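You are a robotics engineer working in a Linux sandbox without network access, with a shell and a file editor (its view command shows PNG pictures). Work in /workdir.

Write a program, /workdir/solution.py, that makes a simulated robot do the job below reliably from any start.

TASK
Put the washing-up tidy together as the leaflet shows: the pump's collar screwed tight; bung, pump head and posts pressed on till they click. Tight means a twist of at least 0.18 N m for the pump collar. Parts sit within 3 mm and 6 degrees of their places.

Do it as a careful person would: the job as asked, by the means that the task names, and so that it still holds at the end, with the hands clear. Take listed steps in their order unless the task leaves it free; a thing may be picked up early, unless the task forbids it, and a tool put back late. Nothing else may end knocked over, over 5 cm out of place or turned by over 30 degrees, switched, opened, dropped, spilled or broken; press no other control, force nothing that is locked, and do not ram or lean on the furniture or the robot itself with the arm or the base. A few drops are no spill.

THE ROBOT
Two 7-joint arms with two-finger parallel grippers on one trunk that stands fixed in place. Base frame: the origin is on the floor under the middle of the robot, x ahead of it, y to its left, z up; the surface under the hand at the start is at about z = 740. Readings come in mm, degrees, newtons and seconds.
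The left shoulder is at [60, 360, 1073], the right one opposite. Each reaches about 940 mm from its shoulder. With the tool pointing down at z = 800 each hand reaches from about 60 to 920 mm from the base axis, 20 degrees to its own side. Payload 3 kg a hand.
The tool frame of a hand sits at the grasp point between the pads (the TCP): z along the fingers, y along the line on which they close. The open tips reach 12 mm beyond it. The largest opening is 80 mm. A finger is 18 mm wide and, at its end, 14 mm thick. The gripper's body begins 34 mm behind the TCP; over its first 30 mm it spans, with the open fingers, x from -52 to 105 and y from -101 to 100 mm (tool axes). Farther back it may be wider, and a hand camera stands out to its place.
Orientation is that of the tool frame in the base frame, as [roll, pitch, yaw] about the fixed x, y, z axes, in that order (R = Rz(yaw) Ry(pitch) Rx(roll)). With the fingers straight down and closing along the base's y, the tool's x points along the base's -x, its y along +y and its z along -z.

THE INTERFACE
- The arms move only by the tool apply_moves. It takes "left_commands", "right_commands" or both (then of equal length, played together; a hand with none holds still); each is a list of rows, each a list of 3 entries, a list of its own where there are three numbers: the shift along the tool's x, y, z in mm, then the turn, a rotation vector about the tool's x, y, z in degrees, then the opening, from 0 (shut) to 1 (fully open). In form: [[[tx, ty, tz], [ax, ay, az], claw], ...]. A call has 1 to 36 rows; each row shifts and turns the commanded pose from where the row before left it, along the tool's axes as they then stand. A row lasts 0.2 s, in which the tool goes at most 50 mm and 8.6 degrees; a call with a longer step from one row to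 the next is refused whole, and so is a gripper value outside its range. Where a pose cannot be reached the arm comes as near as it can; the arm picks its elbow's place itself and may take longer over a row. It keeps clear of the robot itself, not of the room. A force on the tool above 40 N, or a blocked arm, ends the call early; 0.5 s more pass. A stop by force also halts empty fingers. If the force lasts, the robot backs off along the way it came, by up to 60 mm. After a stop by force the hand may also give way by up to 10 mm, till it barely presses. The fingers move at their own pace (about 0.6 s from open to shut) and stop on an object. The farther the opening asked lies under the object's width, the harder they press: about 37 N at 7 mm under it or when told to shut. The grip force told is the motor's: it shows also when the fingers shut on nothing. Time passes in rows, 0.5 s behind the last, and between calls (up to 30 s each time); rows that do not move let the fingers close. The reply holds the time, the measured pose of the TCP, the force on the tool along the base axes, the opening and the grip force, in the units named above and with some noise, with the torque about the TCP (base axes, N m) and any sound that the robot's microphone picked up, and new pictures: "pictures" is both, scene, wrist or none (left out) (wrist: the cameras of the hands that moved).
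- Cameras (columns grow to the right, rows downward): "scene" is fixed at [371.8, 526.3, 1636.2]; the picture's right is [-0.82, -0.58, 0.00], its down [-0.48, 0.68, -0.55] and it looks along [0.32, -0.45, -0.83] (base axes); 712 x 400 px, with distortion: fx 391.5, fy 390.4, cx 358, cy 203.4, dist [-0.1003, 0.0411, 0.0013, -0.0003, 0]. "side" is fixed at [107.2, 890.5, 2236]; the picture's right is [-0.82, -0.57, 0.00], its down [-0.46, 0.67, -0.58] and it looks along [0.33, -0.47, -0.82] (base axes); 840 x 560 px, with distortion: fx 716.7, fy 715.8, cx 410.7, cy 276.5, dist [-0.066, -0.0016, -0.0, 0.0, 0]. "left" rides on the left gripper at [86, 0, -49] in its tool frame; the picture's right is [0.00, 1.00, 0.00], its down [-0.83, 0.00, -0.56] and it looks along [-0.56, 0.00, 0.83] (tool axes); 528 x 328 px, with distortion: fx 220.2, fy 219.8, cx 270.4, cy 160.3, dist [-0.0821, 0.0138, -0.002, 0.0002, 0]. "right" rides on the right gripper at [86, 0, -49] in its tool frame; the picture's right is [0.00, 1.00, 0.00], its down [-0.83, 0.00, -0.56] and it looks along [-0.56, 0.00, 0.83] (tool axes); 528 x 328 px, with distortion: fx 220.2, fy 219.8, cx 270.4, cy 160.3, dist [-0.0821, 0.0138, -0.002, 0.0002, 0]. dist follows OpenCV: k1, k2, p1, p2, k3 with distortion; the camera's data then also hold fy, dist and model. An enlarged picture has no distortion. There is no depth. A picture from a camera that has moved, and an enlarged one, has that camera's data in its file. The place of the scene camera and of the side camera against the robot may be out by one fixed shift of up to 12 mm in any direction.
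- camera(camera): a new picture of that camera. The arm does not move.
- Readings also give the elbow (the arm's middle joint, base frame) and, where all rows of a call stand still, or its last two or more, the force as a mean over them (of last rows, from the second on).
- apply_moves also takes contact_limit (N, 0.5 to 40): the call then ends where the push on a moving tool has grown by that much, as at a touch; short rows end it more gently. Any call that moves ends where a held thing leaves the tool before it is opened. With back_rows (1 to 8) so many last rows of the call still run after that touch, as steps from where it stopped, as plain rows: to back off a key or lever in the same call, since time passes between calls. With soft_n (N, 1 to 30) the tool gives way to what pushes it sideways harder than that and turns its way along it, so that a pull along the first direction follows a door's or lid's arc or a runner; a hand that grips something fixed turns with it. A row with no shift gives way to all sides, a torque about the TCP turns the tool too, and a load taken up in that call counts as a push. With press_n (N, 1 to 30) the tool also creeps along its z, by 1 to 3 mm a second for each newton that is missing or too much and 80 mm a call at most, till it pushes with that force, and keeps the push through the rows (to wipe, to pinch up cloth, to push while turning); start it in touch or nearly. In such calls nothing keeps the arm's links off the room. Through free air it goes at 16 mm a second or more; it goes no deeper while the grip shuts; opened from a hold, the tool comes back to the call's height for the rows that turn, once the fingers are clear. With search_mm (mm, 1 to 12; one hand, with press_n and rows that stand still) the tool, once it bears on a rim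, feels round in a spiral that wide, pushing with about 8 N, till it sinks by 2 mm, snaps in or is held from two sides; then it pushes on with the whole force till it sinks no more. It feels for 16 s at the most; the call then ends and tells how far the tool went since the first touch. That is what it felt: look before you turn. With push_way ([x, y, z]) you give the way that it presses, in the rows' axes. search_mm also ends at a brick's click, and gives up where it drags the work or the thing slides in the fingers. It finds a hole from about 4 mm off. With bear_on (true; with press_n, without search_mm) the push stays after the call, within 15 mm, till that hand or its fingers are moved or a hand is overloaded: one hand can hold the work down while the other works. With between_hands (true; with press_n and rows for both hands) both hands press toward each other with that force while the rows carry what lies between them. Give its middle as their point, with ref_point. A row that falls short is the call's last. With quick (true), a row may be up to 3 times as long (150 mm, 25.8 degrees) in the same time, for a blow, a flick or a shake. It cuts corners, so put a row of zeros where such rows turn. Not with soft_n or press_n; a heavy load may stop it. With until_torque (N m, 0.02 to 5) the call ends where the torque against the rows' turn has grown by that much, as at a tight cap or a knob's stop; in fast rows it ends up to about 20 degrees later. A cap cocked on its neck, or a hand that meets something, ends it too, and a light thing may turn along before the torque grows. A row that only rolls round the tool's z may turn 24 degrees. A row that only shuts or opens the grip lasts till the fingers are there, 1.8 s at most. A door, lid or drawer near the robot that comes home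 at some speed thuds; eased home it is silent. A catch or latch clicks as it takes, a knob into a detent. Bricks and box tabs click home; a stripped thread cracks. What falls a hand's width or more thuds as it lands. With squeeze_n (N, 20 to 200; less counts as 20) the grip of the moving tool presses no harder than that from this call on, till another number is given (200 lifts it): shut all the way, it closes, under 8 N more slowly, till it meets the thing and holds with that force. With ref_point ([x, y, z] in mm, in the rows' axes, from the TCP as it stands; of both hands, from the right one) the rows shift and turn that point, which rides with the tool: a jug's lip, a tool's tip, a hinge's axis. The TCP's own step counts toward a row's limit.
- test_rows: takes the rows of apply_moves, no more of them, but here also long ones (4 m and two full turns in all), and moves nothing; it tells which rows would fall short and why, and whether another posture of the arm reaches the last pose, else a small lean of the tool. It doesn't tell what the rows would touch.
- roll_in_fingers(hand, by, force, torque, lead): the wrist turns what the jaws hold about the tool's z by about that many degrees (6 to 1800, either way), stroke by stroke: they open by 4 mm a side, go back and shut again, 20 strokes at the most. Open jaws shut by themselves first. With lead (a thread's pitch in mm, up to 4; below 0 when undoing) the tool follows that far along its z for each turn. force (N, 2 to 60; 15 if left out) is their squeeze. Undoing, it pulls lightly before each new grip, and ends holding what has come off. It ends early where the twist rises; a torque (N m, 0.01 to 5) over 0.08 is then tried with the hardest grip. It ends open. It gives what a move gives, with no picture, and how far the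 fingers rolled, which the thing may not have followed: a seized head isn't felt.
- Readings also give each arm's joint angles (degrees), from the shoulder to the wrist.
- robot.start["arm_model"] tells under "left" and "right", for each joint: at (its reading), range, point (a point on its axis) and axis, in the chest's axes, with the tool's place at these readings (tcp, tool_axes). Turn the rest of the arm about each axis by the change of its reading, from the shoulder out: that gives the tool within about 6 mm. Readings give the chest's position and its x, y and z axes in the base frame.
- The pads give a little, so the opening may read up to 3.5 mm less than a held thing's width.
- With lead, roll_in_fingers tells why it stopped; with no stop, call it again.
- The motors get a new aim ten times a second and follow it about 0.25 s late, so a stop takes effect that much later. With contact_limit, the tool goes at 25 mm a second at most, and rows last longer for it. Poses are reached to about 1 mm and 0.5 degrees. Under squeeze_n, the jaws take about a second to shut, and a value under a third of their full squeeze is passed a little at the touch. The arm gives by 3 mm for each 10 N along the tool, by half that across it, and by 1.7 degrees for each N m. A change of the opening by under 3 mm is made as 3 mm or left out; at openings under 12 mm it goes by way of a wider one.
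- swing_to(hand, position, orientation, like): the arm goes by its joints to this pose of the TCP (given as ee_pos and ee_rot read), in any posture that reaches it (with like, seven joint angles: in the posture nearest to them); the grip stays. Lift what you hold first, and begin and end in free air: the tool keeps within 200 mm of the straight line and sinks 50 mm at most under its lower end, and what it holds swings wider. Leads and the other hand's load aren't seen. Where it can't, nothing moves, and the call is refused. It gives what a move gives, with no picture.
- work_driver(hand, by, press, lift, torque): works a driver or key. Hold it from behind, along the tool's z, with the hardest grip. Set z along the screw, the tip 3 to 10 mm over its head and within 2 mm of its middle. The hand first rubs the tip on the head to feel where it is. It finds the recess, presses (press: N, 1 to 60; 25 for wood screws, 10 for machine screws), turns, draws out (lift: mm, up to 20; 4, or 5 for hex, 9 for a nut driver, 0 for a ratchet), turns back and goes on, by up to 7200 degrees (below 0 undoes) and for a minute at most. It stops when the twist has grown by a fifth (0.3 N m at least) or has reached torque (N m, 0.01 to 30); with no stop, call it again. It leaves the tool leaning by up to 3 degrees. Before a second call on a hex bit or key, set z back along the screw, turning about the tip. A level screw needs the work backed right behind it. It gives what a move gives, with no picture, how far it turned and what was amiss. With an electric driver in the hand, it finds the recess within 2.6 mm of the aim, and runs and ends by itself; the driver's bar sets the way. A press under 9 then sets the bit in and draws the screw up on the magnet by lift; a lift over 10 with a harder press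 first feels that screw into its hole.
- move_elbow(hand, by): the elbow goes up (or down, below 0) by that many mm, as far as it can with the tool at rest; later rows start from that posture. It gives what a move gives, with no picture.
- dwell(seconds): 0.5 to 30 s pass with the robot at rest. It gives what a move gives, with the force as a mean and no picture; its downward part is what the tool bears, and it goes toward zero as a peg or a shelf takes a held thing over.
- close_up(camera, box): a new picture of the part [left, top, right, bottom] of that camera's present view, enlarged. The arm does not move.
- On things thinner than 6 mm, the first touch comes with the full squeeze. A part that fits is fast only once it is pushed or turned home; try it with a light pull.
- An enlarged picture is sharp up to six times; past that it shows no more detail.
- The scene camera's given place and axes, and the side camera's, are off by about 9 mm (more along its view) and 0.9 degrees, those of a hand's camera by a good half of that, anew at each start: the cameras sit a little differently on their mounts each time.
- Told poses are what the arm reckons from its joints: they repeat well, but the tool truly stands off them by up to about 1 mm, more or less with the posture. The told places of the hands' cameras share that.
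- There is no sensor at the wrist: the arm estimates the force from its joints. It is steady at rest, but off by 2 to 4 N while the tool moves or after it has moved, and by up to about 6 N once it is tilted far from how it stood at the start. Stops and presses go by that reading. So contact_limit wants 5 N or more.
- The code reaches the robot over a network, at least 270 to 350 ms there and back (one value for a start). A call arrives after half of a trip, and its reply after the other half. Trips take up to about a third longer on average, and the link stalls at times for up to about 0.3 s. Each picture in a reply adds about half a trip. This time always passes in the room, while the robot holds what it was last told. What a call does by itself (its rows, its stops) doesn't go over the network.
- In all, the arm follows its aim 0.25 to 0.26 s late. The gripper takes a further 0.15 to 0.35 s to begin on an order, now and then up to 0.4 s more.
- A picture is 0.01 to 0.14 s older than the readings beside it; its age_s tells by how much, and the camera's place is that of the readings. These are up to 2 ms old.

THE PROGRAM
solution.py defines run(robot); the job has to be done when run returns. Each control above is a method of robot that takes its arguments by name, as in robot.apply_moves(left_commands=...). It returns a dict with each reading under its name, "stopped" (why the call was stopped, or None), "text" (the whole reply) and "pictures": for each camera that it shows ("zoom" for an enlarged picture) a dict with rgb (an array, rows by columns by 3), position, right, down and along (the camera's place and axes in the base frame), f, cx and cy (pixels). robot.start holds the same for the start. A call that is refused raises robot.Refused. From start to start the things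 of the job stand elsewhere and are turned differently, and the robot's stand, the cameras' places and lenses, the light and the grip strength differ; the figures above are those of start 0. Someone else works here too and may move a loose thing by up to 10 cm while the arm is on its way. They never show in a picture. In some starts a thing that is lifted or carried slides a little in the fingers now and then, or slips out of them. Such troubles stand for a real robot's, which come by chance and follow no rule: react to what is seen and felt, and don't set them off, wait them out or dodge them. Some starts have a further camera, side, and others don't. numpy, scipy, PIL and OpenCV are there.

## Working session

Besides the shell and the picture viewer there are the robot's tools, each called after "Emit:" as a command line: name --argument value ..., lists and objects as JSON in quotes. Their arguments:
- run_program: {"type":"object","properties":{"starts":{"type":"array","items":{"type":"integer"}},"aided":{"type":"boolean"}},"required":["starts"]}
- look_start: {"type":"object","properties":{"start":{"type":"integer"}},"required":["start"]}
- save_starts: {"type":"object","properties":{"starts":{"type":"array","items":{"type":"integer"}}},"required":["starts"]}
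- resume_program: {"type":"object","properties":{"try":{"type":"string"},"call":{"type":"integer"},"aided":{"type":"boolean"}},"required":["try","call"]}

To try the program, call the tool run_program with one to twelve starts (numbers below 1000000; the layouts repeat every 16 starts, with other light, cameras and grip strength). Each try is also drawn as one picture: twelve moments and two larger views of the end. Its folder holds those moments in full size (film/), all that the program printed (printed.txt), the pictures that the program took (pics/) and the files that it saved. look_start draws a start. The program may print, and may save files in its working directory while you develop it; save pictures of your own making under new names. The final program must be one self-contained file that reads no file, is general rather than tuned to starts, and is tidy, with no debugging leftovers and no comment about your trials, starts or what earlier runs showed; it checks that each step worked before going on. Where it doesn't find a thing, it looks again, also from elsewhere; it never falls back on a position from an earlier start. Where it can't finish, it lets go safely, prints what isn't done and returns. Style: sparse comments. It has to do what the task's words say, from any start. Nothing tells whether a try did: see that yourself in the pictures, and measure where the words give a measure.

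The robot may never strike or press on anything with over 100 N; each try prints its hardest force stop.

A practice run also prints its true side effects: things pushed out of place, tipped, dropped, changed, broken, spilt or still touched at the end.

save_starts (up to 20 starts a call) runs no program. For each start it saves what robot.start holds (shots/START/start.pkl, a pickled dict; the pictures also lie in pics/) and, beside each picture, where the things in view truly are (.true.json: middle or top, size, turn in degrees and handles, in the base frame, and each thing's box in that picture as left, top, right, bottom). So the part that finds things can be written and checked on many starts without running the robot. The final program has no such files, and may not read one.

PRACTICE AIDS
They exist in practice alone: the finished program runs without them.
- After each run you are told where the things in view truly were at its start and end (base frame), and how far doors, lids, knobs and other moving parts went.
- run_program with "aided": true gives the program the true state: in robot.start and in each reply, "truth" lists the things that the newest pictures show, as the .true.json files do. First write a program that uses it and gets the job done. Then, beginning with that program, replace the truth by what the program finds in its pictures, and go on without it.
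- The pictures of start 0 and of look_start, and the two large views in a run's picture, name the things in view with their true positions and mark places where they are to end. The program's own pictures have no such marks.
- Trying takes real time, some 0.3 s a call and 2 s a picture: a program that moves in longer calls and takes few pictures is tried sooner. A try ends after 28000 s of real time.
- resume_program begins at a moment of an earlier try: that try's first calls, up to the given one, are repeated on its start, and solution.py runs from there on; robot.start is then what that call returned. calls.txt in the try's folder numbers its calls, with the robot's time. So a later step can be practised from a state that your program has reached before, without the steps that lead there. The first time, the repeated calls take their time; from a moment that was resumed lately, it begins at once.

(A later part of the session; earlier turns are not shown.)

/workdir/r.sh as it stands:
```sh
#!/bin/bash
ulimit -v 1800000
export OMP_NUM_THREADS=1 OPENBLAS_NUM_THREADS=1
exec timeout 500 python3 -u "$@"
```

```bash
cd /workdir && sed -n 1475,1830p solution.py
```

```text
Seat = collections.namedtuple("Seat", "name place entry clicks")
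LEAFLET_STEPS = (
    Seat("bung", shift(0, ROW, 13.5), 7.2, True),
    Seat("flask", shift(WELL, ROW, FLOOR), 22, False),
    Seat("tube", shift(WELL, ROW, FLOOR + 14), 82, False),
    Seat("collar", shift(WELL, ROW, FLOOR + 94), 40, False),
    Seat("head", shift(WELL, ROW, FLOOR + 120), 13, True),
    Seat("divider", shift(-SLOT, ROW, FLOOR), 24, False),
    Seat("divider", shift(SLOT, ROW, FLOOR), 24, False),
    Seat("cup", shift(RING, ROW, FLOOR), 11, False),
    Seat("post", shift(-BOSS[0], BOSS[1], 14.5), 12, True),
    Seat("post", shift(*BOSS, 14.5), 12, True),
    Seat("bar", shift(0, BOSS[1], 163), 14.5, False))
HOSTS = {"tube": ("flask", 96), "collar": ("flask", 96), "head": ("tube", 120)}
THREAD, TWIST, LEAN = 9.0, 0.3, 10.0
TABLE_AREA = (250, -640), (1080, 740)
POKES = [(0, 0)] + [r * turn("z", yaw)[:2, 0] for r, pitch in ((1.1, 90), (2.2, 45)) for yaw in range(0, 360, pitch)]


def widened(points, margin):
    return np.vstack([points + margin * np.array(d) for d in itertools.product((-1, 1), (-1, 1), (0,))])


def around(shape, T, margin):
    return widened(apply(T, shape.corners), margin)


class Job:
    def __init__(self, robot):
        self.robot, self.bench = robot, Bench()
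        self.arms = [Arm(robot, "left"), Arm(robot, "right")]
        self.planner = Planner(self.bench, self.arms)
        self.base, self.fitted, self.done = None, {}, set()
        self.lost, self.sweeps, self.stalls, self.turns = [], 0, 0, 0

    # ------------------------------------------------------------ getting about

    def travel(self, arm, T, *beyond):
        if not self.go(arm, T, *beyond):
            raise Trouble(f"the {arm.name} arm cannot get to {np.round(T[:3, 3])}")

    def go(self, arm, T, *beyond):
        """Takes the tool to a pose, if it can get there and on to some others; returns whether it could."""
        for other in self.arms:
            if other is not arm or (arm.wound and not arm.load):
                self.park(other)
        arrived, further = False, [arm.coordinates(P) for P in beyond]
        try:
            for afresh in (False, True):
                if afresh:
                    self.park(arm, afresh)
                route = self.planner.route(arm, T)
                if arm.able(route + further):
                    arm.follow(route)
                    arrived = not (further and arm.wound) or arm.able([arm.coordinates(), *further])
                if arrived:
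                    break
        finally:
            if not (arrived or arm.dropped):
                self.planner.banned += [(arm, P) for P in (T, *beyond)]
        return arrived

    def park(self, arm, afresh=False):
        """Takes an arm up to its own side, and if need be brings its joints back to their middles.

        The upper arm leans forward there, as it does at work: passing through the upright can wind the shoulder."""
        T = shift(690, 480 * arm.side, 1100) @ DOWN
        if afresh or arm.wound or arm.side * arm.aim[1, 3] < 380 or arm.aim[2, 3] < 1060 or arm.aim[0, 3] > 740:
            route = self.planner.route(arm, T)
            if arm.able(route):
                arm.follow(route)
            else:
                arm.line(shift(z=1080 - arm.aim[2, 3]) @ arm.aim)
            if afresh or arm.wound or gap(arm.at, T)[0] > 10:
                with contextlib.suppress(self.robot.Refused):
                    arm.unwind(T)

    def watch(self, target, distance, slant, yaws=range(0, 360, 20), arms=None):
        """Brings a free hand's camera to look at a point; returns that arm."""
        cloud, found = self.bench.cloud(), []
        for arm, extra in itertools.product(arms or [arm for arm in self.arms if not arm.load], (0, 15)):
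            tools = self.planner.viewpoints(arm, target, distance + 4 * extra, slant + extra, yaws)
            cost, T = self.planner.best(arm, tools, 80, cloud)
            found += [(cost + extra / 3, arm, T)] if T is not None else []
        if not found:
            raise Trouble(f"no camera can look at {np.round(target)}")
        _, arm, T = min(found, key=lambda one: one[0])
        arm.opening = 80
        self.travel(arm, T)
        return arm

    # ------------------------------------------------------------ finding things

    def sweep(self):
        """Pictures of the whole table, from three places with each hand, and from others each time."""
        views, aside = [], (0, 45, -45)[self.sweeps % 3]
        self.sweeps += 1
        for arm in self.arms:
            arm.opening, own = 0 if arm.load else 80, []
            for x, y, pitch in ((530, 100, 19), (680, 270, 20), (530, 400, 19)):
                self.travel(arm, shift(x - abs(aside), (y + aside) * arm.side, 1105) @ turn("y", pitch) @ DOWN)
                load = [(arm.load.kind.shape, arm.at @ arm.held)] if arm.load else []
                own += [arm.close_up([u, v, u + 284, v + 176], load) for u in (0, 244) for v in (0, 152)]
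            if arm.lens.wood is None:
                learn_wood(own)
            views += own
        return views

    def calibrate(self, guess, distances, doubt):
        """Looks at the base from several sides with each hand, to learn how the cameras sit."""
        views = []
        for arm, yaw, distance in itertools.product(self.arms, (-70, 0, 70), distances):
            yaws = heading(guess[:3, 3] - arm.shoulder) + yaw + np.array([-10, 0, 10])
            with contextlib.suppress(Trouble):
                self.watch(guess[:3, 3], distance, 25, yaws, [arm])
                views.append(arm.look(around(BASE, guess, 15)))
        return calibrate(views, guess, doubt * np.array([1, 1, 0.7, 0.09, 0.09, 0.2]), 1 + len(distances))

    def recalibrate(self):
        """Near and far views at the place of work tell a camera's shift from its turn."""
        self.free_hands()
        found = self.calibrate(self.base.pose, [175, 300], 5)
        if found is None:
            self.lost.append(self.base)
            raise Trouble("the cameras do not agree on the base")
        self.base.pose = found

    def survey(self):
        """Finds everything that is neither fitted nor held."""
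        views = self.sweep()
        if self.base is None:
            guess = self.bench.search(Scan(views, *TABLE_AREA), KINDS["base"], [0])[1]
            found = None if guess is None else self.calibrate(guess, [320], 14)
            if found is None:
                raise Trouble("the base was not found")
            self.base = Thing(KINDS["base"], found)
        scan = Scan(views, *TABLE_AREA)
        self.bench.sides, self.lost = scan.table(), []
        self.bench.things = [self.base, *self.fitted.values()]
        guess = scan.leaflet()
        T, edges, _ = self.bench.refit(showing(views, LEAFLET, guess), KINDS["leaflet"], guess, 20)
        self.bench.things.append(Thing(KINDS["leaflet"], T if edges > 0.5 else guess))
        self.bench.things += [arm.load for arm in self.arms if arm.load and arm.load is not self.base]
        if self.sweeps > 1:
            self.relocate(self.base, scan)
        for kind in TRAYS:
            self.discover(scan, kind)
        scan = Scan(views, *TABLE_AREA, self.bench.clutter())
        for kind in PARTS:
            for _ in range(len(self.bench.named(kind.name)), sum(seat.name == kind.name for seat in LEAFLET_STEPS)):
                self.discover(scan, kind)

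    def discover(self, scan, kind):
        """Adds a thing of this kind to the bench if it is seen; one that has fallen over has to fit clearly better."""
        usual = 2 if kind.name == "bung" else 1
        worth, T = self.bench.search(scan, kind, range(usual))
        if worth < 0.9:
            rival, other = self.bench.search(scan, kind, range(usual, len(kind.rests)))
            T = other if rival > worth + 0.08 else T
        if T is not None:
            self.bench.things.append(Thing(kind, T))

    def relocate(self, thing, scan):
        worth, T = self.bench.search(scan, thing.kind, range(len(thing.kind.rests)), thing)
        thing.confirmed = T is not None and np.linalg.norm(apply(T, thing.kind.shape.middle) - thing.middle) < 3
        if T is not None:
            thing.pose = T
        return T is not None

    def seek(self, thing):
        """Looks for a thing near where it last was, and failing that over the whole table."""
        if thing not in self.bench.things:
            return
        centre, views = np.r_[thing.middle[:2], TABLE], []
        reach = 135 + thing.kind.shape.reach
        self.bench.things.remove(thing)
        try:
            arms = None
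            for yaws in (range(-70, -10, 10), range(20, 80, 10)):
                with contextlib.suppress(Trouble):
                    arms = [self.watch(centre, 2 * reach + 50, 20, yaws, arms)]
                    views.append(arms[0].look(widened(centre, 0.8 * reach)))
            found = views and self.relocate(thing, Scan(views, centre[:2] - reach, centre[:2] + reach,
                                                        self.bench.clutter()))
        finally:
            self.bench.things.append(thing)
        if not found:
            self.survey()

    def sight(self, view, thing, reach):
        """Corrects a thing's place from one picture; returns whether it is there, as that or the last search shows."""
        for settle in (0, 14, 26) if thing.base is None and thing is not self.base else (0,):
            T, edges, colour = self.bench.refit([view], thing.kind, thing.pose, reach, thing, settle)
            if edges + min(colour, 0.15) > 0.65:
                thing.pose, thing.confirmed = T, False
                return True
        return (thing.base or thing).confirmed

    # ------------------------------------------------------------ taking and putting

    def pick(self, thing, move):
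        arm, planned = move.arm, thing.pose
        arm.opening = opening_for(move.width)
        self.travel(arm, move.take @ shift(z=-STANDOFF), move.take)
        if not self.sight(arm.look(around(thing.kind.shape, planned, 12)), thing, 7):
            self.seek(thing)
            raise Trouble(f"the {thing.kind.name} was not where it had been seen")
        take = thing.kind.nearest(thing.pose, planned) @ inv(planned) @ move.take
        distance, degrees = gap(take, move.take)
        crowded = distance > 2 and self.planner.crowding(arm, take, arm.opening, self.bench.cloud()) == np.inf
        if crowded or degrees > 10:
            raise Trouble(f"the {thing.kind.name} has to be taken another way")
        arm.line(take @ shift(z=-STANDOFF))
        if not arm.feel((STANDOFF - 28) * take[:3, 2], 9):
            arm.trim(take @ shift(z=-28))
            arm.feel(28 * take[:3, 2], 9)
        if (take - arm.at)[:3, 3] @ take[:3, 2] < 3:
            arm.grip(0)
        if not thing.kind.thinnest - 4 < arm.width < move.width + 4.5 or arm.opening:
            arm.grip(opening_for(move.width))
            arm.line(take @ shift(z=-STANDOFF))
            self.planner.banned.append((arm, move.take))
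            self.seek(thing)
            raise Trouble(f"the hand missed the {thing.kind.name}")
        arm.load, arm.held = thing, shift(y=-(inv(arm.at) @ take)[1, 3]) @ inv(arm.at) @ thing.pose
        if thing.kind.shape in (FLASK, CUP, TUBE, POST):
            # The jaws turn a long thing square to themselves.
            arm.held = pose(aligning(arm.held[:3, 2], unit(arm.held[:3, 2] * [1, 0, 1])), 0) @ arm.held
        arm.offers, thing.confirmed = 0, False
        thing.fallen |= abs(thing.pose[2, 2]) < 0.7
        arm.line(shift(z=22) @ arm.aim, 7)

    def bring(self, arm, goals, rise):
        """Carries the load over the easiest of some goals; returns that goal."""
        thing, width = arm.load, opening_for(arm.width)
        tools = (np.array(goals)[:, None] @ thing.kind.twins @ inv(arm.held)).reshape(-1, 4, 4)
        tools[:, 2, 3] += np.clip(self.bench.ground(tools[:, :3, 3]) + 1 - lowest(fingers(width), tools), 1, 9)
        for _ in range(4):
            T = self.planner.best(arm, tools, width, self.bench.cloud(thing))[1]
            if T is not None and self.go(arm, shift(z=rise - 1) @ T, T):
                return shift(z=-1) @ T @ arm.held
        raise Trouble(f"the {thing.kind.name} cannot be put down as it is held")

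    def inspect(self, arm, points=np.zeros((0, 3)), trust=0.04):
        """A picture of the load and some points; corrects how the load sits, a large slide only if it fits better."""
        shape = arm.load.kind.shape
        view = arm.look(np.vstack([around(shape, arm.at @ arm.held, 10), points]))
        others, before = self.bench.solids(arm.load), arm.at @ arm.held
        best, best_share = before, 0.45
        for k, doubt in enumerate(([1.2, 0.6, 1.2, 0.5, 0.6, 1], [3, 1, 4, 1, 5, 2], [9, 2, 14, 2, 20, 3])):
            T = fit([view], shape, before, doubt, others, arm.at)
            T = swivel(view, shape, T, others) if shape is HEAD else T
            share = view.match(shape, T, others)[0]
            if share > best_share + k * trust:
                best, best_share = T, share
        arm.held = inv(arm.at) @ (arm.load.kind.nearest(best, before) if arm.load.kind.fold == ROUND else best)
        arm.load.pose = arm.at @ arm.held
        return view

    def release(self, arm):
        if arm.load:
            arm.load.pose, arm.load = arm.at @ arm.held, None
        arm.grip(opening_for(arm.width))
        arm.line(arm.aim @ shift(z=-STANDOFF), 20)

    def set_down(self, arm, goals):
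        thing = arm.load
        goal = self.bring(arm, goals, 32)
        self.inspect(arm)
        T = shift(z=12) @ thing.kind.nearest(goal, thing.pose) @ inv(arm.held)
        if lowest(fingers(round(arm.width)), T) > TABLE + 10:
            arm.line(T)
        arm.feel([0, 0, TABLE - 6 - lowest(thing.kind.shape, arm.aim @ arm.held)], 6.5, 2)
        self.release(arm)
        thing.pose = shift(z=TABLE - lowest(thing.kind.shape, thing.pose)) @ thing.pose
        if not self.sight(arm.look(around(thing.kind.shape, thing.pose, 20)), thing, 14):
            self.seek(thing)

    def free_hands(self):
        """Sets down what a hand still holds, as it is held if no steady pose can be had."""
        for arm in self.arms:
            try:
                if arm.load:
                    self.set_down(arm, self.planner.laid(arm.load))
            except Trouble:
                if not arm.load:
                    raise
                T = pose((arm.at @ arm.held)[:3, :3], [0, 0, 0])
                T = shift(z=TABLE - lowest(arm.load.kind.shape, T)) @ T
                self.set_down(arm, [shift(*spot) @ turn("z", yaw) @ T for spot in self.planner.spots(arm.load)
                                    for yaw in range(0, 360, 45)])

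    def centre_base(self):
        """Moves the base to where both hands can work on it, unless it stands there."""
        self.free_hands()
        for _, T, stays in self.planner.base_places(self.base)[:60]:
            move = None if stays else self.planner.move(self.base, self.base.pose, [T], 25)
            if move:
                self.pick(self.base, move)
                self.set_down(move.arm, [T])
            if move or stays:
                return

    # ------------------------------------------------------------ fitting a part

    def goal(self, seat):
        T = self.base.pose @ seat.place
        if seat.name in HOSTS:
            host, height = HOSTS[seat.name]
            T[:2, 3] = apply(self.bench.named(host)[0].pose, [0, 0, height])[:2]
        return T

    def goals(self, seat, slanted):
        """The hand's camera keeps a slanted hold from standing the bung quite upright, so it goes in leaning."""
        goal = self.goal(seat)
        if seat.name == "bung" and slanted:
            return [goal @ turn("z", yaw) @ turn("y", LEAN) for yaw in range(0, 360, 15)]
        return [goal]

    def align(self, arm, seat, lean, again):
        """Looks at the load and its seat, and brings the one right over the other."""
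        mouth = shift(z=seat.entry) @ self.goal(seat)
        near = apply(mouth, list(itertools.product((-45, 45), (-45, 45), (-20, 0))))
        view = self.inspect(arm, near, 0.015 if again else 0.04)
        if again and view.match(arm.load.kind.shape, arm.load.pose, self.bench.solids(arm.load))[0] < 0.3:
            arm.offers = 3
            raise Trouble(f"the {seat.name} does not sit in the fingers as it should")
        host = self.bench.named(HOSTS[seat.name][0])[0] if seat.name in HOSTS else self.base
        if not self.sight(view, host, 7 if host is self.base else 5):
            self.lost.append(self.base)
            raise Trouble(f"the {host.kind.name} is not where it was")
        T = shift(z=seat.entry + 3) @ arm.load.kind.nearest(self.goal(seat) @ lean, arm.load.pose) @ inv(arm.held)
        arm.line(shift(z=max(0, arm.aim[2, 3] - T[2, 3])) @ T, 10)
        arm.feel([0, 0, T[2, 3] - arm.aim[2, 3] - 0.01], 8)
        return T

    def insert(self, arm, seat):
        """Lowers or presses the load into its seat, feeling round for the way in; returns whether it is upright."""
        def left():
            return (arm.at @ arm.held)[2, 3] - self.goal(seat)[2, 3]

        goal = self.bring(arm, self.goals(seat, arm.held[2, 2] > -0.78), seat.entry + 24)
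        lean = pose((inv(self.goal(seat)) @ goal)[:3, :3], 0)
        for k, poke in enumerate([(0, 0), *POKES]):
            if k in (0, 1, 6):
                T = self.align(arm, seat, lean, k > 0)
            else:
                arm.line(shift(*poke) @ T, 10)
            arm.trim(shift(*poke) @ T)
            arm.feel([0, 0, -left() - 4], 11, 4 if seat.entry > 20 else 2)
            clicked = seat.clicks and left() < 9 and self.press(arm, left() + 3, 28)
            if clicked or (k and left() < 4 if seat.clicks else left() < min(4, 2.5 + k / 4)):
                return lean[2, 2] > 0.999
            arm.line(shift(z=seat.entry + 3 - left()) @ arm.aim, 10)
        self.lost.append(self.base)
        raise Trouble(f"the {seat.name} does not go into its place")
```

```bash
cd /workdir && sed -n 1830,2170p solution.py
```

```text
        raise Trouble(f"the {seat.name} does not go into its place")

    def press(self, arm, travel, force):
        """Pushes straight down with a force; returns whether there was a click since the last time it was heard."""
        if not arm.feel([0, 0, -travel - 0.3 * force], force, 1.2):
            arm.line(shift(z=arm.at[2, 3] - arm.aim[2, 3]) @ arm.aim)
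        return "snap" in arm.heard

    def handiest(self, tools, opening, thing):
        """The arm and the one of some tool poses with which a thing is best reached."""
        _, T, arm = self.planner.handiest(tools, opening, self.bench.cloud(thing))
        if T is None:
            raise Trouble(f"no hand can reach the {thing.kind.name}")
        return arm, T.copy()

    def poke_home(self, thing):
        """Presses a part home with the shut fingertips; returns whether it clicked."""
        top = shift(*apply(thing.pose, [0, 0, thing.kind.shape.corners[:, 2].max()]) + (12.3 + 8) * UP)
        arm, T = self.handiest(top @ np.array([turn("z", yaw) for yaw in range(0, 360, 15)]) @ DOWN, 0, thing)
        arm.opening, arm.heard = 0, ""
        self.travel(arm, shift(z=12) @ T, T)
        arm.feel([0, 0, -24], 7)
        clicked = self.press(arm, 8, 33)
        arm.line(shift(z=STANDOFF) @ T)
        arm.grip(60)
        return clicked

    def height(self, index):
        """How far above its final place a picture shows a part, or None where it is not seen on its seat."""
        seat, thing = LEAFLET_STEPS[index], self.fitted[index]
        shape, others = thing.kind.shape, self.bench.solids(thing)
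        goal = shift(z=-THREAD * (seat.name == "collar")) @ thing.kind.nearest(self.goal(seat), thing.pose)
        start = shift(z=np.clip(thing.pose[2, 3] - goal[2, 3], 0, 12)) @ goal
        top = apply(start, [0, 0, shape.corners[:, 2].max()])
        arm = min(self.arms, key=lambda arm: np.linalg.norm(arm.at[:3, 3] - top))
        for yaws in (None, range(0, 180, 20), range(180, 360, 20)):
            if yaws:
                arm = self.watch(top, 170, 35, yaws)
            elif np.linalg.norm(arm.at[:3, 3] - top) > 130:
                continue
            view = arm.look(around(shape, start, 15))
            lean = 3 if seat.name == "divider" else 0.5
            T = hunt([view], shape, start, start, [1.2, 1.2, 9, lean, lean, 3], others)
            T = polish([view], shape, T, start, start, np.array([0.4, 0.4, 3, lean / 2, lean / 2, 2]), others)
            T = swivel(view, shape, T, others) if shape is HEAD else T
            T = view.likelier(shape, T, upended(shape, T), others) if shape is CUP else T
            edges, colour = likeness([view], thing.kind, T, others)
            if edges + min(colour, 0.15) > 0.72 and (shape is not CUP or view.faces(shape, T)):
                thing.pose = T
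                return T[2, 3] - goal[2, 3]
        return None

    def screw(self, index):
        """Turns the collar down its thread; returns whether it is tight."""
        collar, T = self.fitted[index], shift(z=19) @ self.goal(LEAFLET_STEPS[index])
        seated = T[2, 3] - THREAD
        arm, T = self.handiest(T @ collar.kind.twins @ DOWN, 56, collar)
        arm.opening = 56
        self.travel(arm, shift(z=40) @ T, T)
        if not self.sight(arm.look(around(COLLAR, collar.pose, 15)), collar, 5):
            self.lost.append(self.base)
            raise Trouble("the collar is not where it was")
        T[:3, 3] = collar.pose[:3, 3] + 19 * UP
        for _ in range(6):
            level = shift(*T[:3, 3]) @ turn("z", arm.coordinates()[5]) @ DOWN
            arm.line(level)
            arm.trim(level)
            arm.read(self.robot.roll_in_fingers(hand=arm.name, by=360, force=15, torque=TWIST, lead=3))
            arm.aim, T[2, 3] = arm.at, max(arm.at[2, 3], seated)
            if "twist" in arm.stopped:
                self.stalls += 1
                break
        T[2, 3], collar.pose = seated, shift(z=seated - 19 - collar.pose[2, 3]) @ collar.pose
        arm.follow([arm.coordinates(), arm.coordinates(T @ turn("z", -6))])
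        arm.line(T)
        arm.trim(pose(arm.at[:3, :3], T[:3, 3]))
        try:
            return arm.wrench(TWIST) > 0.75 * TWIST or self.stalls > 2
        finally:
            self.release(arm)

    def straighten(self, index, skew):
        """Turns the head on its stem, which may undo its click, and presses it on again."""
        head = self.fitted[index]
        tools = head.pose @ np.array([grip for grip, width, _ in head.kind.grips if width > 20])
        arm, T = self.handiest(tools, 40, head)
        arm.opening, arm.heard = 40, ""
        self.travel(arm, T @ shift(z=-STANDOFF), T)
        self.turns += 1
        self.done.discard(index)
        try:
            if not arm.feel(STANDOFF * T[:3, 2], 9):
                arm.trim(T)
                arm.grip(0)
                arm.line(head.pose @ turn("z", -skew) @ inv(head.pose) @ T)
                if self.press(arm, 3, 28):
                    self.done.add(index)
        finally:
            self.release(arm)

    def clear_round(self, thing, goals):
        """Sets aside the nearest of the parts that keep the hands from a thing; returns whether there was one."""
        skin, things = apply(thing.pose, thing.kind.shape.skin(4)), self.bench.things
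        gaps = {other: clearance(other.kind.shape, other.pose, skin, 110) for other in things
                if other.kind in PARTS and other is not thing and other.base is None}
        self.bench.things = [other for other in things if gaps.get(other, 110) >= 110]
        helps = self.planner.fitting(thing, goals)[0]
        self.bench.things = things
        for other in sorted((other for other in gaps if helps and gaps[other] < 110), key=gaps.get):
            poses = [T for T in self.planner.laid(other) if np.linalg.norm(T[:3, 3] - thing.middle) > 190]
            move = poses and self.planner.move(other, other.pose, poses)
            if move:
                self.pick(other, move)
                self.set_down(move.arm, [move.put])
                return True
        return False

    def hover(self, arm, T, thing):
        """Brings the shut fingertips over a pose beside a thing, as a new picture shows the thing to lie."""
        arm.opening, planned = 0, thing.middle
        self.travel(arm, shift(z=30) @ T, T)
        self.lost.append(thing)
        self.sight(arm.look(around(thing.kind.shape, thing.pose, 12)), thing, 7)
        T = shift(*(thing.middle - planned)[:2], 30) @ T
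        arm.line(T)
        arm.trim(T)

    def shove(self, thing):
        """Pushes or drags a thing out into more room; returns whether there was a way to."""
        plan = self.planner.shove(thing)
        if plan:
            arm, T, way, drag = plan
            self.hover(arm, T, thing)
            touched = arm.feel([0, 0, -38 if drag else -30], 6 if drag else 8, 2)
            if touched and drag:
                arm.feel(-1.5 * UP, 25, 2)
            if touched == drag:
                arm.feel(way, 18 if drag else 9)
            arm.line(shift(*STANDOFF * UP - 8 * unit(way)) @ arm.aim, 15)
        return bool(plan)

    def topple(self, thing):
        """Rolls a bar that lies on its side onto its face by dragging its upper edge; returns whether it tried."""
        if thing.kind.name != "bar" or abs(thing.pose[2, 2]) > 0.5:
            return False
        top = shift(*thing.middle + (9 + 12.3) * UP) @ turn("z", heading(thing.pose[:, 2]))
        tools = np.array([top @ shift(x) @ turn("z", yaw) @ DOWN for x in (10, -10) for yaw in (0, 180)])
        _, T, arm = self.planner.handiest(tools, 0, self.bench.cloud(thing))
        if T is not None:
            way = unit(T[:3, 3] - top[:3, 3])
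            self.hover(arm, T, thing)
            arm.feel([0, 0, -34], 6, 2)
            for vector in (-2.5 * UP, 7 * way, 10 * way - 2 * UP):
                arm.feel(vector, 25, 2)
            arm.line(shift(z=STANDOFF) @ arm.aim, 15)
        return T is not None

    def fetch(self, seat):
        """Takes up a part; returns the arm, or None where a thing was only set down elsewhere."""
        self.free_hands()
        loose = [thing for thing in self.bench.named(seat.name) if thing.base is None]
        if not loose:
            self.survey()
            raise Trouble(f"the {seat.name} was not found")
        goals = {thing: self.goals(seat, thing.pose[2, 2] < 0.7) for thing in loose}
        plans = [(thing, *self.planner.fitting(thing, goals[thing])) for thing in loose]
        plans = [plan for plan in plans if plan[1]]
        if not plans:
            if any(self.topple(thing) or self.clear_round(thing, goals[thing]) or self.shove(thing) for thing in loose):
                return None
            self.lost += loose
            raise Trouble(f"the {seat.name} lies where neither hand can take it")
        thing, move, direct = min(plans, key=lambda plan: plan[1].cost + 20 * (not plan[2]))
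        self.pick(thing, move)
        if direct:
            return move.arm
        self.set_down(move.arm, [move.put])
        return None

    def standing_in(self, seat):
        """The part, not yet counted as fitted, that stands in a seat, or None."""
        for thing in self.bench.named(seat.name):
            x, y, z = apply(inv(self.goal(seat)), thing.pose[:3, 3])
            if (thing.base is None and all(arm.load is not thing for arm in self.arms) and thing.pose[2, 2] > 0.98
                    and np.hypot(x, y) < 4 and abs(z) < (seat.entry if seat.clicks else 4)):
                return thing
        return None

    def put(self, index):
        """Takes a part to its seat and lets go of it; returns False where a thing was only set down elsewhere."""
        seat = LEAFLET_STEPS[index]
        holding = [arm for arm in self.arms if arm.load and arm.load.kind.name == seat.name and arm.offers < 3]
        arm = holding[0] if holding else self.fetch(seat)
        if not arm:
            return False
        thing, arm.heard = arm.load, ""
        arm.offers += 1
        try:
            upright = self.insert(arm, seat)
        except Trouble:
            if arm.dropped and self.fell_in(index, thing):
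                arm.dropped = None
                return True
            raise
        if seat.clicks and "snap" in arm.heard:
            self.done.add(index)
        arm.held = arm.held if upright else inv(arm.at) @ self.goal(seat)
        self.fasten(index, thing)
        self.release(arm)
        if "pop" in arm.heard:
            self.done -= {index, *(k for k, other in enumerate(LEAFLET_STEPS) if other.name in ("head", "post"))}
        if index in self.done and not upright:
            self.poke_home(thing)
        return True

    def fell_in(self, index, thing):
        """Whether a part that slipped out of the fingers over its seat has dropped into it."""
        goal = thing.kind.nearest(self.goal(LEAFLET_STEPS[index]), thing.pose)
        if np.linalg.norm((goal - thing.pose)[:2, 3]) < 15:
            thing.pose = shift(z=3) @ goal
            self.fasten(index, thing)
            if self.height(index) is None:
                self.loosen(index)
        return index in self.fitted

    def fasten(self, index, thing):
        thing.attach(self.base)
        self.fitted[index] = thing

    def loosen(self, index):
        self.fitted.pop(index).attach(None)
        self.done.discard(index)

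    def secure(self, index):
        """Presses or screws home a part that still needs it, and checks that it is in its place."""
        seat, thing = LEAFLET_STEPS[index], self.fitted[index]
        if seat.clicks and index not in self.done and self.poke_home(thing):
            self.done.add(index)
        height, fast = self.height(index), seat.clicks or seat.name == "collar"
        if height is None:
            self.seek(self.base)
            height = self.height(index)
        if height is None and index in self.done:
            return
        if height is None or (height >= 4 and not fast):
            self.loosen(index)
            self.lost += [thing] * (height is None)
            raise Trouble(f"the {seat.name} is not seen in its place")
        if seat.name == "collar" and index not in self.done:
            if not self.screw(index):
                raise Trouble("the collar is not tight")
            height = self.height(index) or 0
        skew = heading((inv(self.goal(seat)) @ thing.pose)[:, 0])
        if seat.name == "head" and abs(skew) > 2.5 + self.turns:
            self.straighten(index, skew)
            raise Trouble("the spout was turned aside")
        if seat.name == "post" and thing.fallen and index not in self.done and height < 2.2:
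            self.loosen(index)
            thing.pose = upended(POST, thing.pose)
            raise Trouble("the post does not click, so it has to be turned end for end")
        if height >= (2.2 if seat.clicks and index not in self.done else 4):
            self.done.discard(index)
            raise Trouble(f"the {seat.name} is not home")
        self.done.add(index)
        thing.pose = shift(z=-height) @ thing.pose

    def review(self):
        """Looks the tidy over from both sides; a part that merely stands in it and is gone counts as loose again."""
        views, centre = [], apply(self.base.pose, [0, 0, 80])
        whole = BASE.carrying(self.bench.riders(self.base))
        for side in (90, 270):
            arm = self.watch(centre, 300, 35, heading(self.base.pose[:, 0]) + side + np.arange(-40, 41, 20))
            views.append(arm.look(around(whole, self.base.pose, 10)))
            if not self.sight(views[-1], self.base, 7):
                self.lost.append(self.base)
                raise Trouble("the base is not where it was")
        for index, thing in list(self.fitted.items()):
            matches = [view.match(thing.kind.shape, thing.pose, self.bench.solids(thing)) for view in views]
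            seen = [share for share, count in matches if count > 25]
            if thing.kind.name in ("divider", "cup", "bar") and seen and max(seen) < 0.3:
                self.done.discard(index)

    def fit_part(self, index):
        if index not in self.fitted:
            thing = self.standing_in(LEAFLET_STEPS[index])
            if thing:
                self.fasten(index, thing)
            elif not self.put(index):
                return False
        self.secure(index)
        return True

    def attempt(self, action, tries):
        """Tries an action until it works, each time after looking for what went astray."""
        for _ in range(tries):
            for arm in self.arms:
                self.lost += [arm.dropped] if arm.dropped else []
                arm.dropped = None
            try:
                while self.lost:
                    self.seek(self.lost[0])
                    self.lost = self.lost[1:]
                if action() is not False:
                    return True
            except (Trouble, self.robot.Refused, ValueError) as trouble:
                print(f"Trying again: {trouble}")
        return False

    def let_go(self):
        """Leaves both hands empty and clear of the work."""
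        self.attempt(self.free_hands, 3)
        for arm in self.arms:
            with contextlib.suppress(Trouble, self.robot.Refused):
                if arm.load:
                    arm.feel([0, 0, TABLE - lowest(arm.load.kind.shape, arm.aim @ arm.held)], 7)
                    self.release(arm)
                self.park(arm)

    def assemble(self):
        for index in range(len(LEAFLET_STEPS)):
            if index not in self.done and not self.attempt(functools.partial(self.fit_part, index), 16):
                return False
        return True

    def run(self):
        try:
            if self.attempt(self.survey, 4):
                self.attempt(self.centre_base, 4)
                self.attempt(self.recalibrate, 2)
                if self.assemble():
                    self.attempt(self.review, 2)
                    self.assemble()
        finally:
            self.let_go()
            undone = [seat.name for index, seat in enumerate(LEAFLET_STEPS) if index not in self.done]
            print(f"Not done: {', '.join(undone)}." if undone else "The tidy is assembled.")


def run(robot):
    Job(robot).run()
```

```bash
cd /workdir/runs/046_start203 && ls && ls pics | wc -l && cat printed.txt | head -30 && grep -n -i -E "left the tool|stopp|thud|snap|pop" calls.txt | head -40; head -5 calls.txt
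```

```text
calls.txt
film
film.png
pics
printed.txt
solution.py
938
Trying again: the divider is not seen in its place
Trying again: the divider was not found
Trying again: the divider was not found
Trying again: the divider was not found
Trying again: the divider was not found
Trying again: the divider was not found
Trying again: the divider was not found
Trying again: the divider was not found
Trying again: the divider was not found
Trying again: the divider was not found
Trying again: the divider was not found
Trying again: the divider was not found
Trying again: the divider was not found
Trying again: the divider was not found
Trying again: the divider was not found
Trying again: the divider was not found
Not done: divider, cup, post, post, bar.
1 0.3 s test_rows
2 3.4 s apply_moves
3 3.7 s test_rows
4 6.0 s apply_moves
5 6.3 s close_up
```

View /workdir/runs/046_start203/film.png

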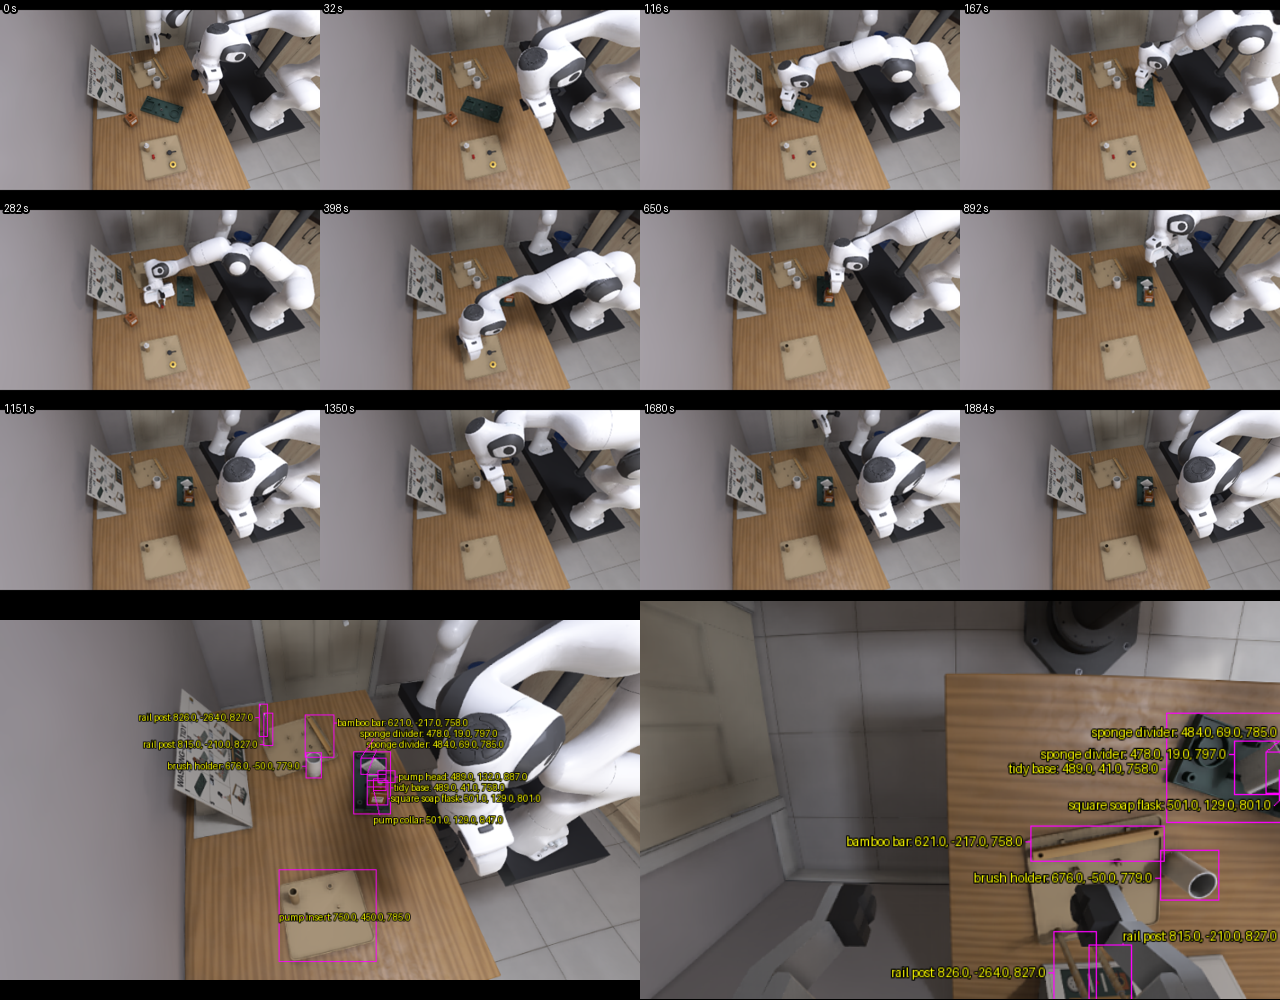

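```bash
cd /workdir/runs/046_start203 && awk '$2>760 && $2<960' calls.txt | tr '\n' ';' ; echo; ls pics | sed -n 1,12p; cat ../../sv.py | head -40; cat ../../debug.py
```

```text
363 761.7 s apply_moves;364 762.7 s apply_moves;365 763.8 s apply_moves;366 764.9 s apply_moves;367 765.9 s apply_moves;368 767.8 s apply_moves;369 769.4 s apply_moves;370 769.8 s close_up;371 771.5 s apply_moves;372 772.5 s apply_moves;373 773.6 s apply_moves;374 774.6 s apply_moves;375 775.8 s apply_moves;376 776.9 s apply_moves;377 778.7 s apply_moves;378 780.5 s apply_moves;379 781.6 s apply_moves;380 782.6 s apply_moves;381 783.6 s apply_moves;382 784.7 s apply_moves;383 785.8 s apply_moves;384 787.9 s apply_moves;385 789.7 s apply_moves;386 790.7 s apply_moves;387 791.8 s apply_moves;388 792.8 s apply_moves;389 793.9 s apply_moves;390 795.0 s apply_moves;391 797.1 s apply_moves;392 799.0 s apply_moves;393 800.1 s apply_moves;394 801.1 s apply_moves;395 802.2 s apply_moves;396 803.2 s apply_moves;397 804.3 s apply_moves;398 806.6 s apply_moves;399 808.4 s apply_moves;400 809.5 s apply_moves;401 810.5 s apply_moves;402 811.6 s apply_moves;403 812.6 s apply_moves;404 813.7 s apply_moves;405 816.0 s apply_moves;406 817.9 s apply_moves;407 818.2 s close_up;408 820.5 s apply_moves;409 821.5 s apply_moves;410 822.6 s apply_moves;411 823.6 s apply_moves;412 824.7 s apply_moves;413 825.8 s apply_moves;414 828.2 s apply_moves;415 830.3 s apply_moves;416 832.6 s apply_moves;417 832.9 s close_up;418 833.8 s test_rows;419 840.2 s apply_moves;420 840.6 s close_up;421 841.4 s test_rows;422 845.5 s apply_moves;423 846.0 s test_rows;424 850.9 s apply_moves;425 851.2 s close_up;426 852.1 s test_rows;427 855.3 s apply_moves;428 855.6 s close_up;429 856.3 s test_rows;430 860.7 s apply_moves;431 861.1 s close_up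;432 867.9 s test_rows;433 872.2 s apply_moves;434 872.7 s test_rows;435 876.7 s apply_moves;436 877.0 s close_up;437 878.1 s test_rows;438 882.2 s apply_moves;439 882.7 s test_rows;440 887.5 s apply_moves;441 887.9 s close_up;442 888.7 s test_rows;443 892.0 s apply_moves;444 892.4 s close_up;445 893.0 s test_rows;446 897.5 s apply_moves;447 897.8 s close_up;448 900.2 s test_rows;449 902.5 s apply_moves;450 902.8 s close_up;451 903.3 s close_up;452 903.8 s close_up;453 904.4 s close_up;454 904.9 s test_rows;455 907.6 s apply_moves;456 908.0 s close_up;457 908.4 s close_up;458 909.0 s close_up;459 909.5 s close_up;460 910.1 s test_rows;461 912.5 s apply_moves;462 912.8 s close_up;463 913.3 s close_up;464 913.8 s close_up;465 914.4 s close_up;466 915.0 s test_rows;467 918.2 s apply_moves;468 918.6 s close_up;469 919.1 s close_up;470 919.6 s close_up;471 920.1 s close_up;472 920.7 s test_rows;473 923.4 s apply_moves;474 923.7 s close_up;475 924.2 s close_up;476 924.8 s close_up;477 925.3 s close_up;478 925.9 s test_rows;479 928.5 s apply_moves;480 928.8 s close_up;481 929.3 s close_up;482 929.8 s close_up;483 930.4 s close_up;
000_left.json
000_left.png
000_right.json
000_right.png
000_scene.json
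000_scene.png
000_side.json
000_side.png
006_zoom.json
006_zoom.png
007_zoom.json
007_zoom.png
import sys,glob,cv2,numpy as np
d=glob.glob(f'/workdir/runs/{sys.argv[1]}*')[0]; ims=[cv2.imread(f'{d}/v{int(n):03d}.png') for n in sys.argv[2:]]
ims=[i for i in ims if i is not None]; cols=2 if len(ims)<=4 else 3
if cols==3: ims=[cv2.resize(i,None,fx=.8,fy=.8,interpolation=cv2.INTER_AREA) for i in ims]
while len(ims)%cols: ims.append(ims[0]*0)
cv2.imwrite('/workdir/v/a.png',np.vstack([np.hstack(ims[i:i+cols]) for i in range(0,len(ims),cols)]))


# ---- development hooks
import pickle, time, traceback
np.set_printoptions(suppress=True, precision=1, linewidth=220)
LOG = open("log.txt", "w", buffering=1)
NM={'tidy base':'base','square soap flask':'flask','pump tube':'tube','sponge divider':'divider','brush holder':'cup','bamboo bar':'bar','pump collar':'collar','pump head':'head','drain bung':'bung','rail post':'post','pump insert':'pump tray','rail insert':'rail tray','tidy leaflet':'leaflet'}
D = dict(n=0, depth=0, truth=[], clock=0, views=0, job=None)
def log(*a): print("%4d %4.0f %s" % (D["n"], D["clock"], "  " * D["depth"]) + " ".join(str(x) for x in a), file=LOG)
def show(x):
    if isinstance(x, np.ndarray) and x.shape == (4, 4): return "<%.1f %.1f %.1f t%.1f y%.1f>" % (*x[:3, 3], min(angle(x[:3, 2], UP), angle(x[:3, 2], -UP)), heading(x[:, 0]))
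    if isinstance(x, Thing): return x.kind.name + show(x.pose)
    if isinstance(x, (Arm, Kind, Seat)): return x.name
    if isinstance(x, Move): return "Move(%.1f %s w%.0f %s -> %s)" % (x.cost, x.arm.name, x.width, show(x.take), show(x.put))
    if isinstance(x, View): return "v%d" % x.n
    if isinstance(x, (float, np.floating)): return "%.2f" % x
    if isinstance(x, (tuple, list)): return "(" + " ".join(show(y) for y in x[:4]) + ")"
    if isinstance(x, np.ndarray): return str(x) if x.size < 7 else "arr"
    return str(x) if isinstance(x, (int, str, bool, np.bool_, type(None))) else "."
def err(kind, T):
    m = apply(T, kind.shape.middle); c = [np.array(t["centre"]) - m for t in D["truth"] if NM.get(t["name"]) == kind.name]
    ts = [t for t in D["truth"] if NM.get(t["name"]) == kind.name]
    if not c: return ""
    k = int(np.argmin(np.linalg.norm(c, axis=1)))
    return "truth-est %s tilt %s dyaw %.1f" % (c[k], ts[k]["tilt"], wrap(ts[k]["yaw"] - heading(T[:, 0]), 360 / kind.fold))
class Spy:
    def __init__(s, robot): s.r, s.start, s.Refused = robot, robot.start, robot.Refused
    def __getattr__(s, name):
        def call(**kw):
            r = getattr(s.r, name)(**kw); D["n"] += 1; D["clock"] = r.get("clock", D["clock"])
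            if r.get("truth"): D["truth"] = r["truth"]
            h = "left" if "left_commands" in kw or kw.get("hand") == "left" else "right"
            if name == "swing_to": log("swing", D.get("j" + h), r[h + "_joint angles"])
            if "left_elbow" in r:
                for a in ("left", "right"): D["j" + a] = r[a + "_joint angles"]
            if name == "test_rows":
                if "every row" not in r["text"]: log("test_rows", r["text"][:300].replace("\n", " "))
            elif name == "apply_moves" and D.get("screw") and r[h + "_gripper_force"] > 5: log("twist", r[h + "_wrist_torque"][2], r[h + "_ee_rot"][2], r[h + "_force"])
            elif name != "close_up" and (r.get("stopped") or r.get("heard") or "contact_limit" in kw or name != "apply_moves"):
                log("~", name[:5], kw.get("contact_limit", ""), np.array(r[h + "_ee_pos"]), "F", r[h + "_force"], "T", r[h + "_wrist_torque"][2], "w", r[h + "_grip_width"], r.get("heard") or "", r.get("fingers rolled") or "", (r.get("stopped") or "")[:70])
            return r
        return call
def trace(cls, name, after=None, enter=True):
    f = getattr(cls, name)
    def g(self, *a, **k):
        t0 = time.process_time()
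        if name in ("screw", "height"): D["screw"] = name == "screw"
        if enter: log(name, *[show(x) for x in a])
        D["depth"] += 1
        try: r = f(self, *a, **k)
        finally: D["depth"] -= 1
        dt = time.process_time() - t0
        if r is not None or after or not enter: log(name, "=", show(r), after(self, r, *a) if after else "", "[%.0fs]" % dt if dt > 2 else "")
        return r
    setattr(cls, name, g)
def draw(view, items, tag):
    im = cv2.resize(view.rgb[:, :, ::-1], None, fx=1.5, fy=1.5, interpolation=cv2.INTER_CUBIC)
    for sh, T in items:
        _, uv, _ = view.outline(sh, T, [i for i in items if i[1] is not T], 700)
        for u in np.round((uv + .5) * 1.5 - .5).astype(int): im[u[1], u[0]] = (255, 0, 255)
    im = im[::-1, ::-1].copy(); cv2.putText(im, "v%d %s" % (view.n, tag), (3, 14), 0, .5, (0, 255, 255), 1)
    cv2.imwrite("v%03d.png" % view.n, im)
_vinit = View.__init__
def vinit(self, picture, lens, screens):
    _vinit(self, picture, lens, screens); D["views"] += 1; self.n = D["views"]; D["view"] = self
    job = D["job"]; arm = [a for a in job.arms if a.lens is lens][0]
    pickle.dump(dict(jpg=cv2.imencode(".png", self.rgb)[1], pic={k: v for k, v in picture.items() if k != "rgb"}, hand=arm.name, offset=lens.offset, wood=lens.wood, at=arm.at, width=arm.width,
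                     load=arm.load and arm.load.kind.name, held=arm.held, things=[(t.kind.name, t.pose) for t in job.bench.things], truth=D["truth"]), VIEWS); VIEWS.flush()
VIEWS = open("views.pkl", "wb")
View.__init__ = vinit
def after_sight(job, r, view, thing, *a): draw(view, job.bench.solids(), "sight " + thing.kind.name); return show(thing) + " " + err(thing.kind, thing.pose)
def after_inspect(job, r, arm, *a):
    draw(r, job.bench.solids(), "held")
    return "%s held %s m %.2f %s" % (show(arm.load), unstep(inv(D["held"]) @ arm.held), r.match(arm.load.kind.shape, arm.load.pose, job.bench.solids(arm.load))[0], err(arm.load.kind, arm.load.pose))
def after_height(job, r, index): thing = job.fitted[index]; draw(D["view"], job.bench.solids(), "height"); return show(thing) + " m %.2f " % D["view"].match(thing.kind.shape, thing.pose, job.bench.solids(thing))[0] + err(thing.kind, thing.pose)
def after_pick(job, r, thing, move): D["held"] = move.arm.held; return "w %.1f j %s" % (move.arm.width, np.round(move.arm.joints).astype(int))
def after_survey(job, r):
    return "\n" + "\n".join("            " + show(t) for t in job.bench.things) + "\n            " + " ".join(str(a.lens.offset) for a in job.arms)
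trace(Job, "sight", after_sight, False); trace(Job, "inspect", after_inspect, False); trace(Job, "height", after_height, False); trace(Job, "pick", after_pick); trace(Job, "survey", after_survey)
for n in "shove clear_round topple fell_in straighten fetch seek set_down insert press poke_home screw fit_part centre_base calibrate bring secure".split(): trace(Job, n)
trace(Job, "recalibrate", lambda job, r: " ".join(str(np.round(a.lens.offset, 2).tolist()) for a in job.arms) + err(job.base.kind, job.base.pose))
trace(Planner, "fitting", None, False); trace(Bench, "search", lambda b, r, scan, kind, *a: kind.name, False)
_refit = Bench.refit
def refit(self, views, kind, T, reach, but=None, *a, **k):
    r = _refit(self, views, kind, T, reach, but, *a, **k)
    if not k: log("refit", kind.name, "%.2f/%.2f" % r[1:], "moved", unstep(inv(T) @ r[0]))
    return r
Bench.refit = refit
_tinit = Trouble.__init__
def tinit(self, text): Exception.__init__(self, text); log("TROUBLE", text)
Trouble.__init__ = tinit
def run(robot):
    D["job"] = job = Job(Spy(robot))
    try: job.run()
    except Exception: log(traceback.format_exc()); raise
    finally: log("cpu %.0f" % time.process_time())
```

```bash
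cd /workdir/runs/046_start203 && awk '$2>700 && $2<765' calls.txt | tr '\n' ';' ; echo; ls pics | grep png | awk -F_ '$1>330 && $1<450' | tr '\n' ' '; cat > /workdir/pv.py <<'E'
import sys,glob,cv2,numpy as np
d=glob.glob(f'/workdir/runs/{sys.argv[1]}*')[0]; ims=[]
for n in sys.argv[2:]:
    im=cv2.imread(f'{d}/pics/{int(n):03d}_zoom.png')
    if im is None: continue
    im=cv2.resize(im,(640,398),interpolation=cv2.INTER_CUBIC)[::-1,::-1].copy(); cv2.putText(im,n,(3,16),0,.6,(0,255,255),1); ims.append(im)
cols=2 if len(ims)<=4 else 3
while len(ims)%cols: ims.append(ims[0]*0)
cv2.imwrite('/workdir/v/a.png',np.vstack([np.hstack(ims[i:i+cols]) for i in range(0,len(ims),cols)]))
E
```

```text
332 701.7 s apply_moves;333 702.3 s test_rows;334 708.3 s apply_moves;335 708.7 s close_up;336 710.6 s apply_moves;337 712.6 s apply_moves;338 713.8 s apply_moves;339 714.8 s apply_moves;340 715.9 s apply_moves;341 716.9 s apply_moves;342 719.4 s apply_moves;343 721.5 s apply_moves;344 723.8 s apply_moves;345 724.2 s close_up;346 726.6 s test_rows;347 730.6 s apply_moves;348 731.0 s close_up;349 732.3 s apply_moves;350 735.4 s apply_moves;351 736.5 s apply_moves;352 737.5 s apply_moves;353 738.5 s apply_moves;354 739.6 s apply_moves;355 742.1 s apply_moves;356 743.9 s apply_moves;357 746.2 s apply_moves;358 746.8 s test_rows;359 754.9 s apply_moves;360 757.1 s apply_moves;361 757.5 s close_up;362 759.6 s apply_moves;363 761.7 s apply_moves;364 762.7 s apply_moves;365 763.8 s apply_moves;366 764.9 s apply_moves;
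332_zoom.png 335_zoom.png 348_zoom.png 360_zoom.png 366_zoom.png 378_zoom.png 389_zoom.png 392_zoom.png 405_zoom.png 415_zoom.png 
```

```bash
cd /workdir && cat > pv.py <<'E'
import sys,glob,cv2,numpy as np
d=glob.glob(f'/workdir/runs/{sys.argv[1]}*')[0]; ims=[]
calls=[int(l.split()[0]) for l in open(d+'/calls.txt') if 'close_up' in l]
pics=sorted(glob.glob(d+'/pics/*_zoom.png'),key=lambda p:int(p.split('/')[-1].split('_')[0]))
print(len(calls),len(pics))
for n in sys.argv[2:]:
    im=cv2.imread(pics[calls.index(int(n))])
    im=cv2.resize(im,(640,398),interpolation=cv2.INTER_CUBIC)[::-1,::-1].copy(); cv2.putText(im,n,(3,16),0,.6,(0,255,255),1); ims.append(im)
cols=2 if len(ims)<=4 else 3
while len(ims)%cols: ims.append(ims[0]*0)
cv2.imwrite('/workdir/v/a.png',np.vstack([np.hstack(ims[i:i+cols]) for i in range(0,len(ims),cols)]))
E
./r.sh pv.py 046_start203 335 345 348 361 370 407 417 420 425
```

```text
465 465
```

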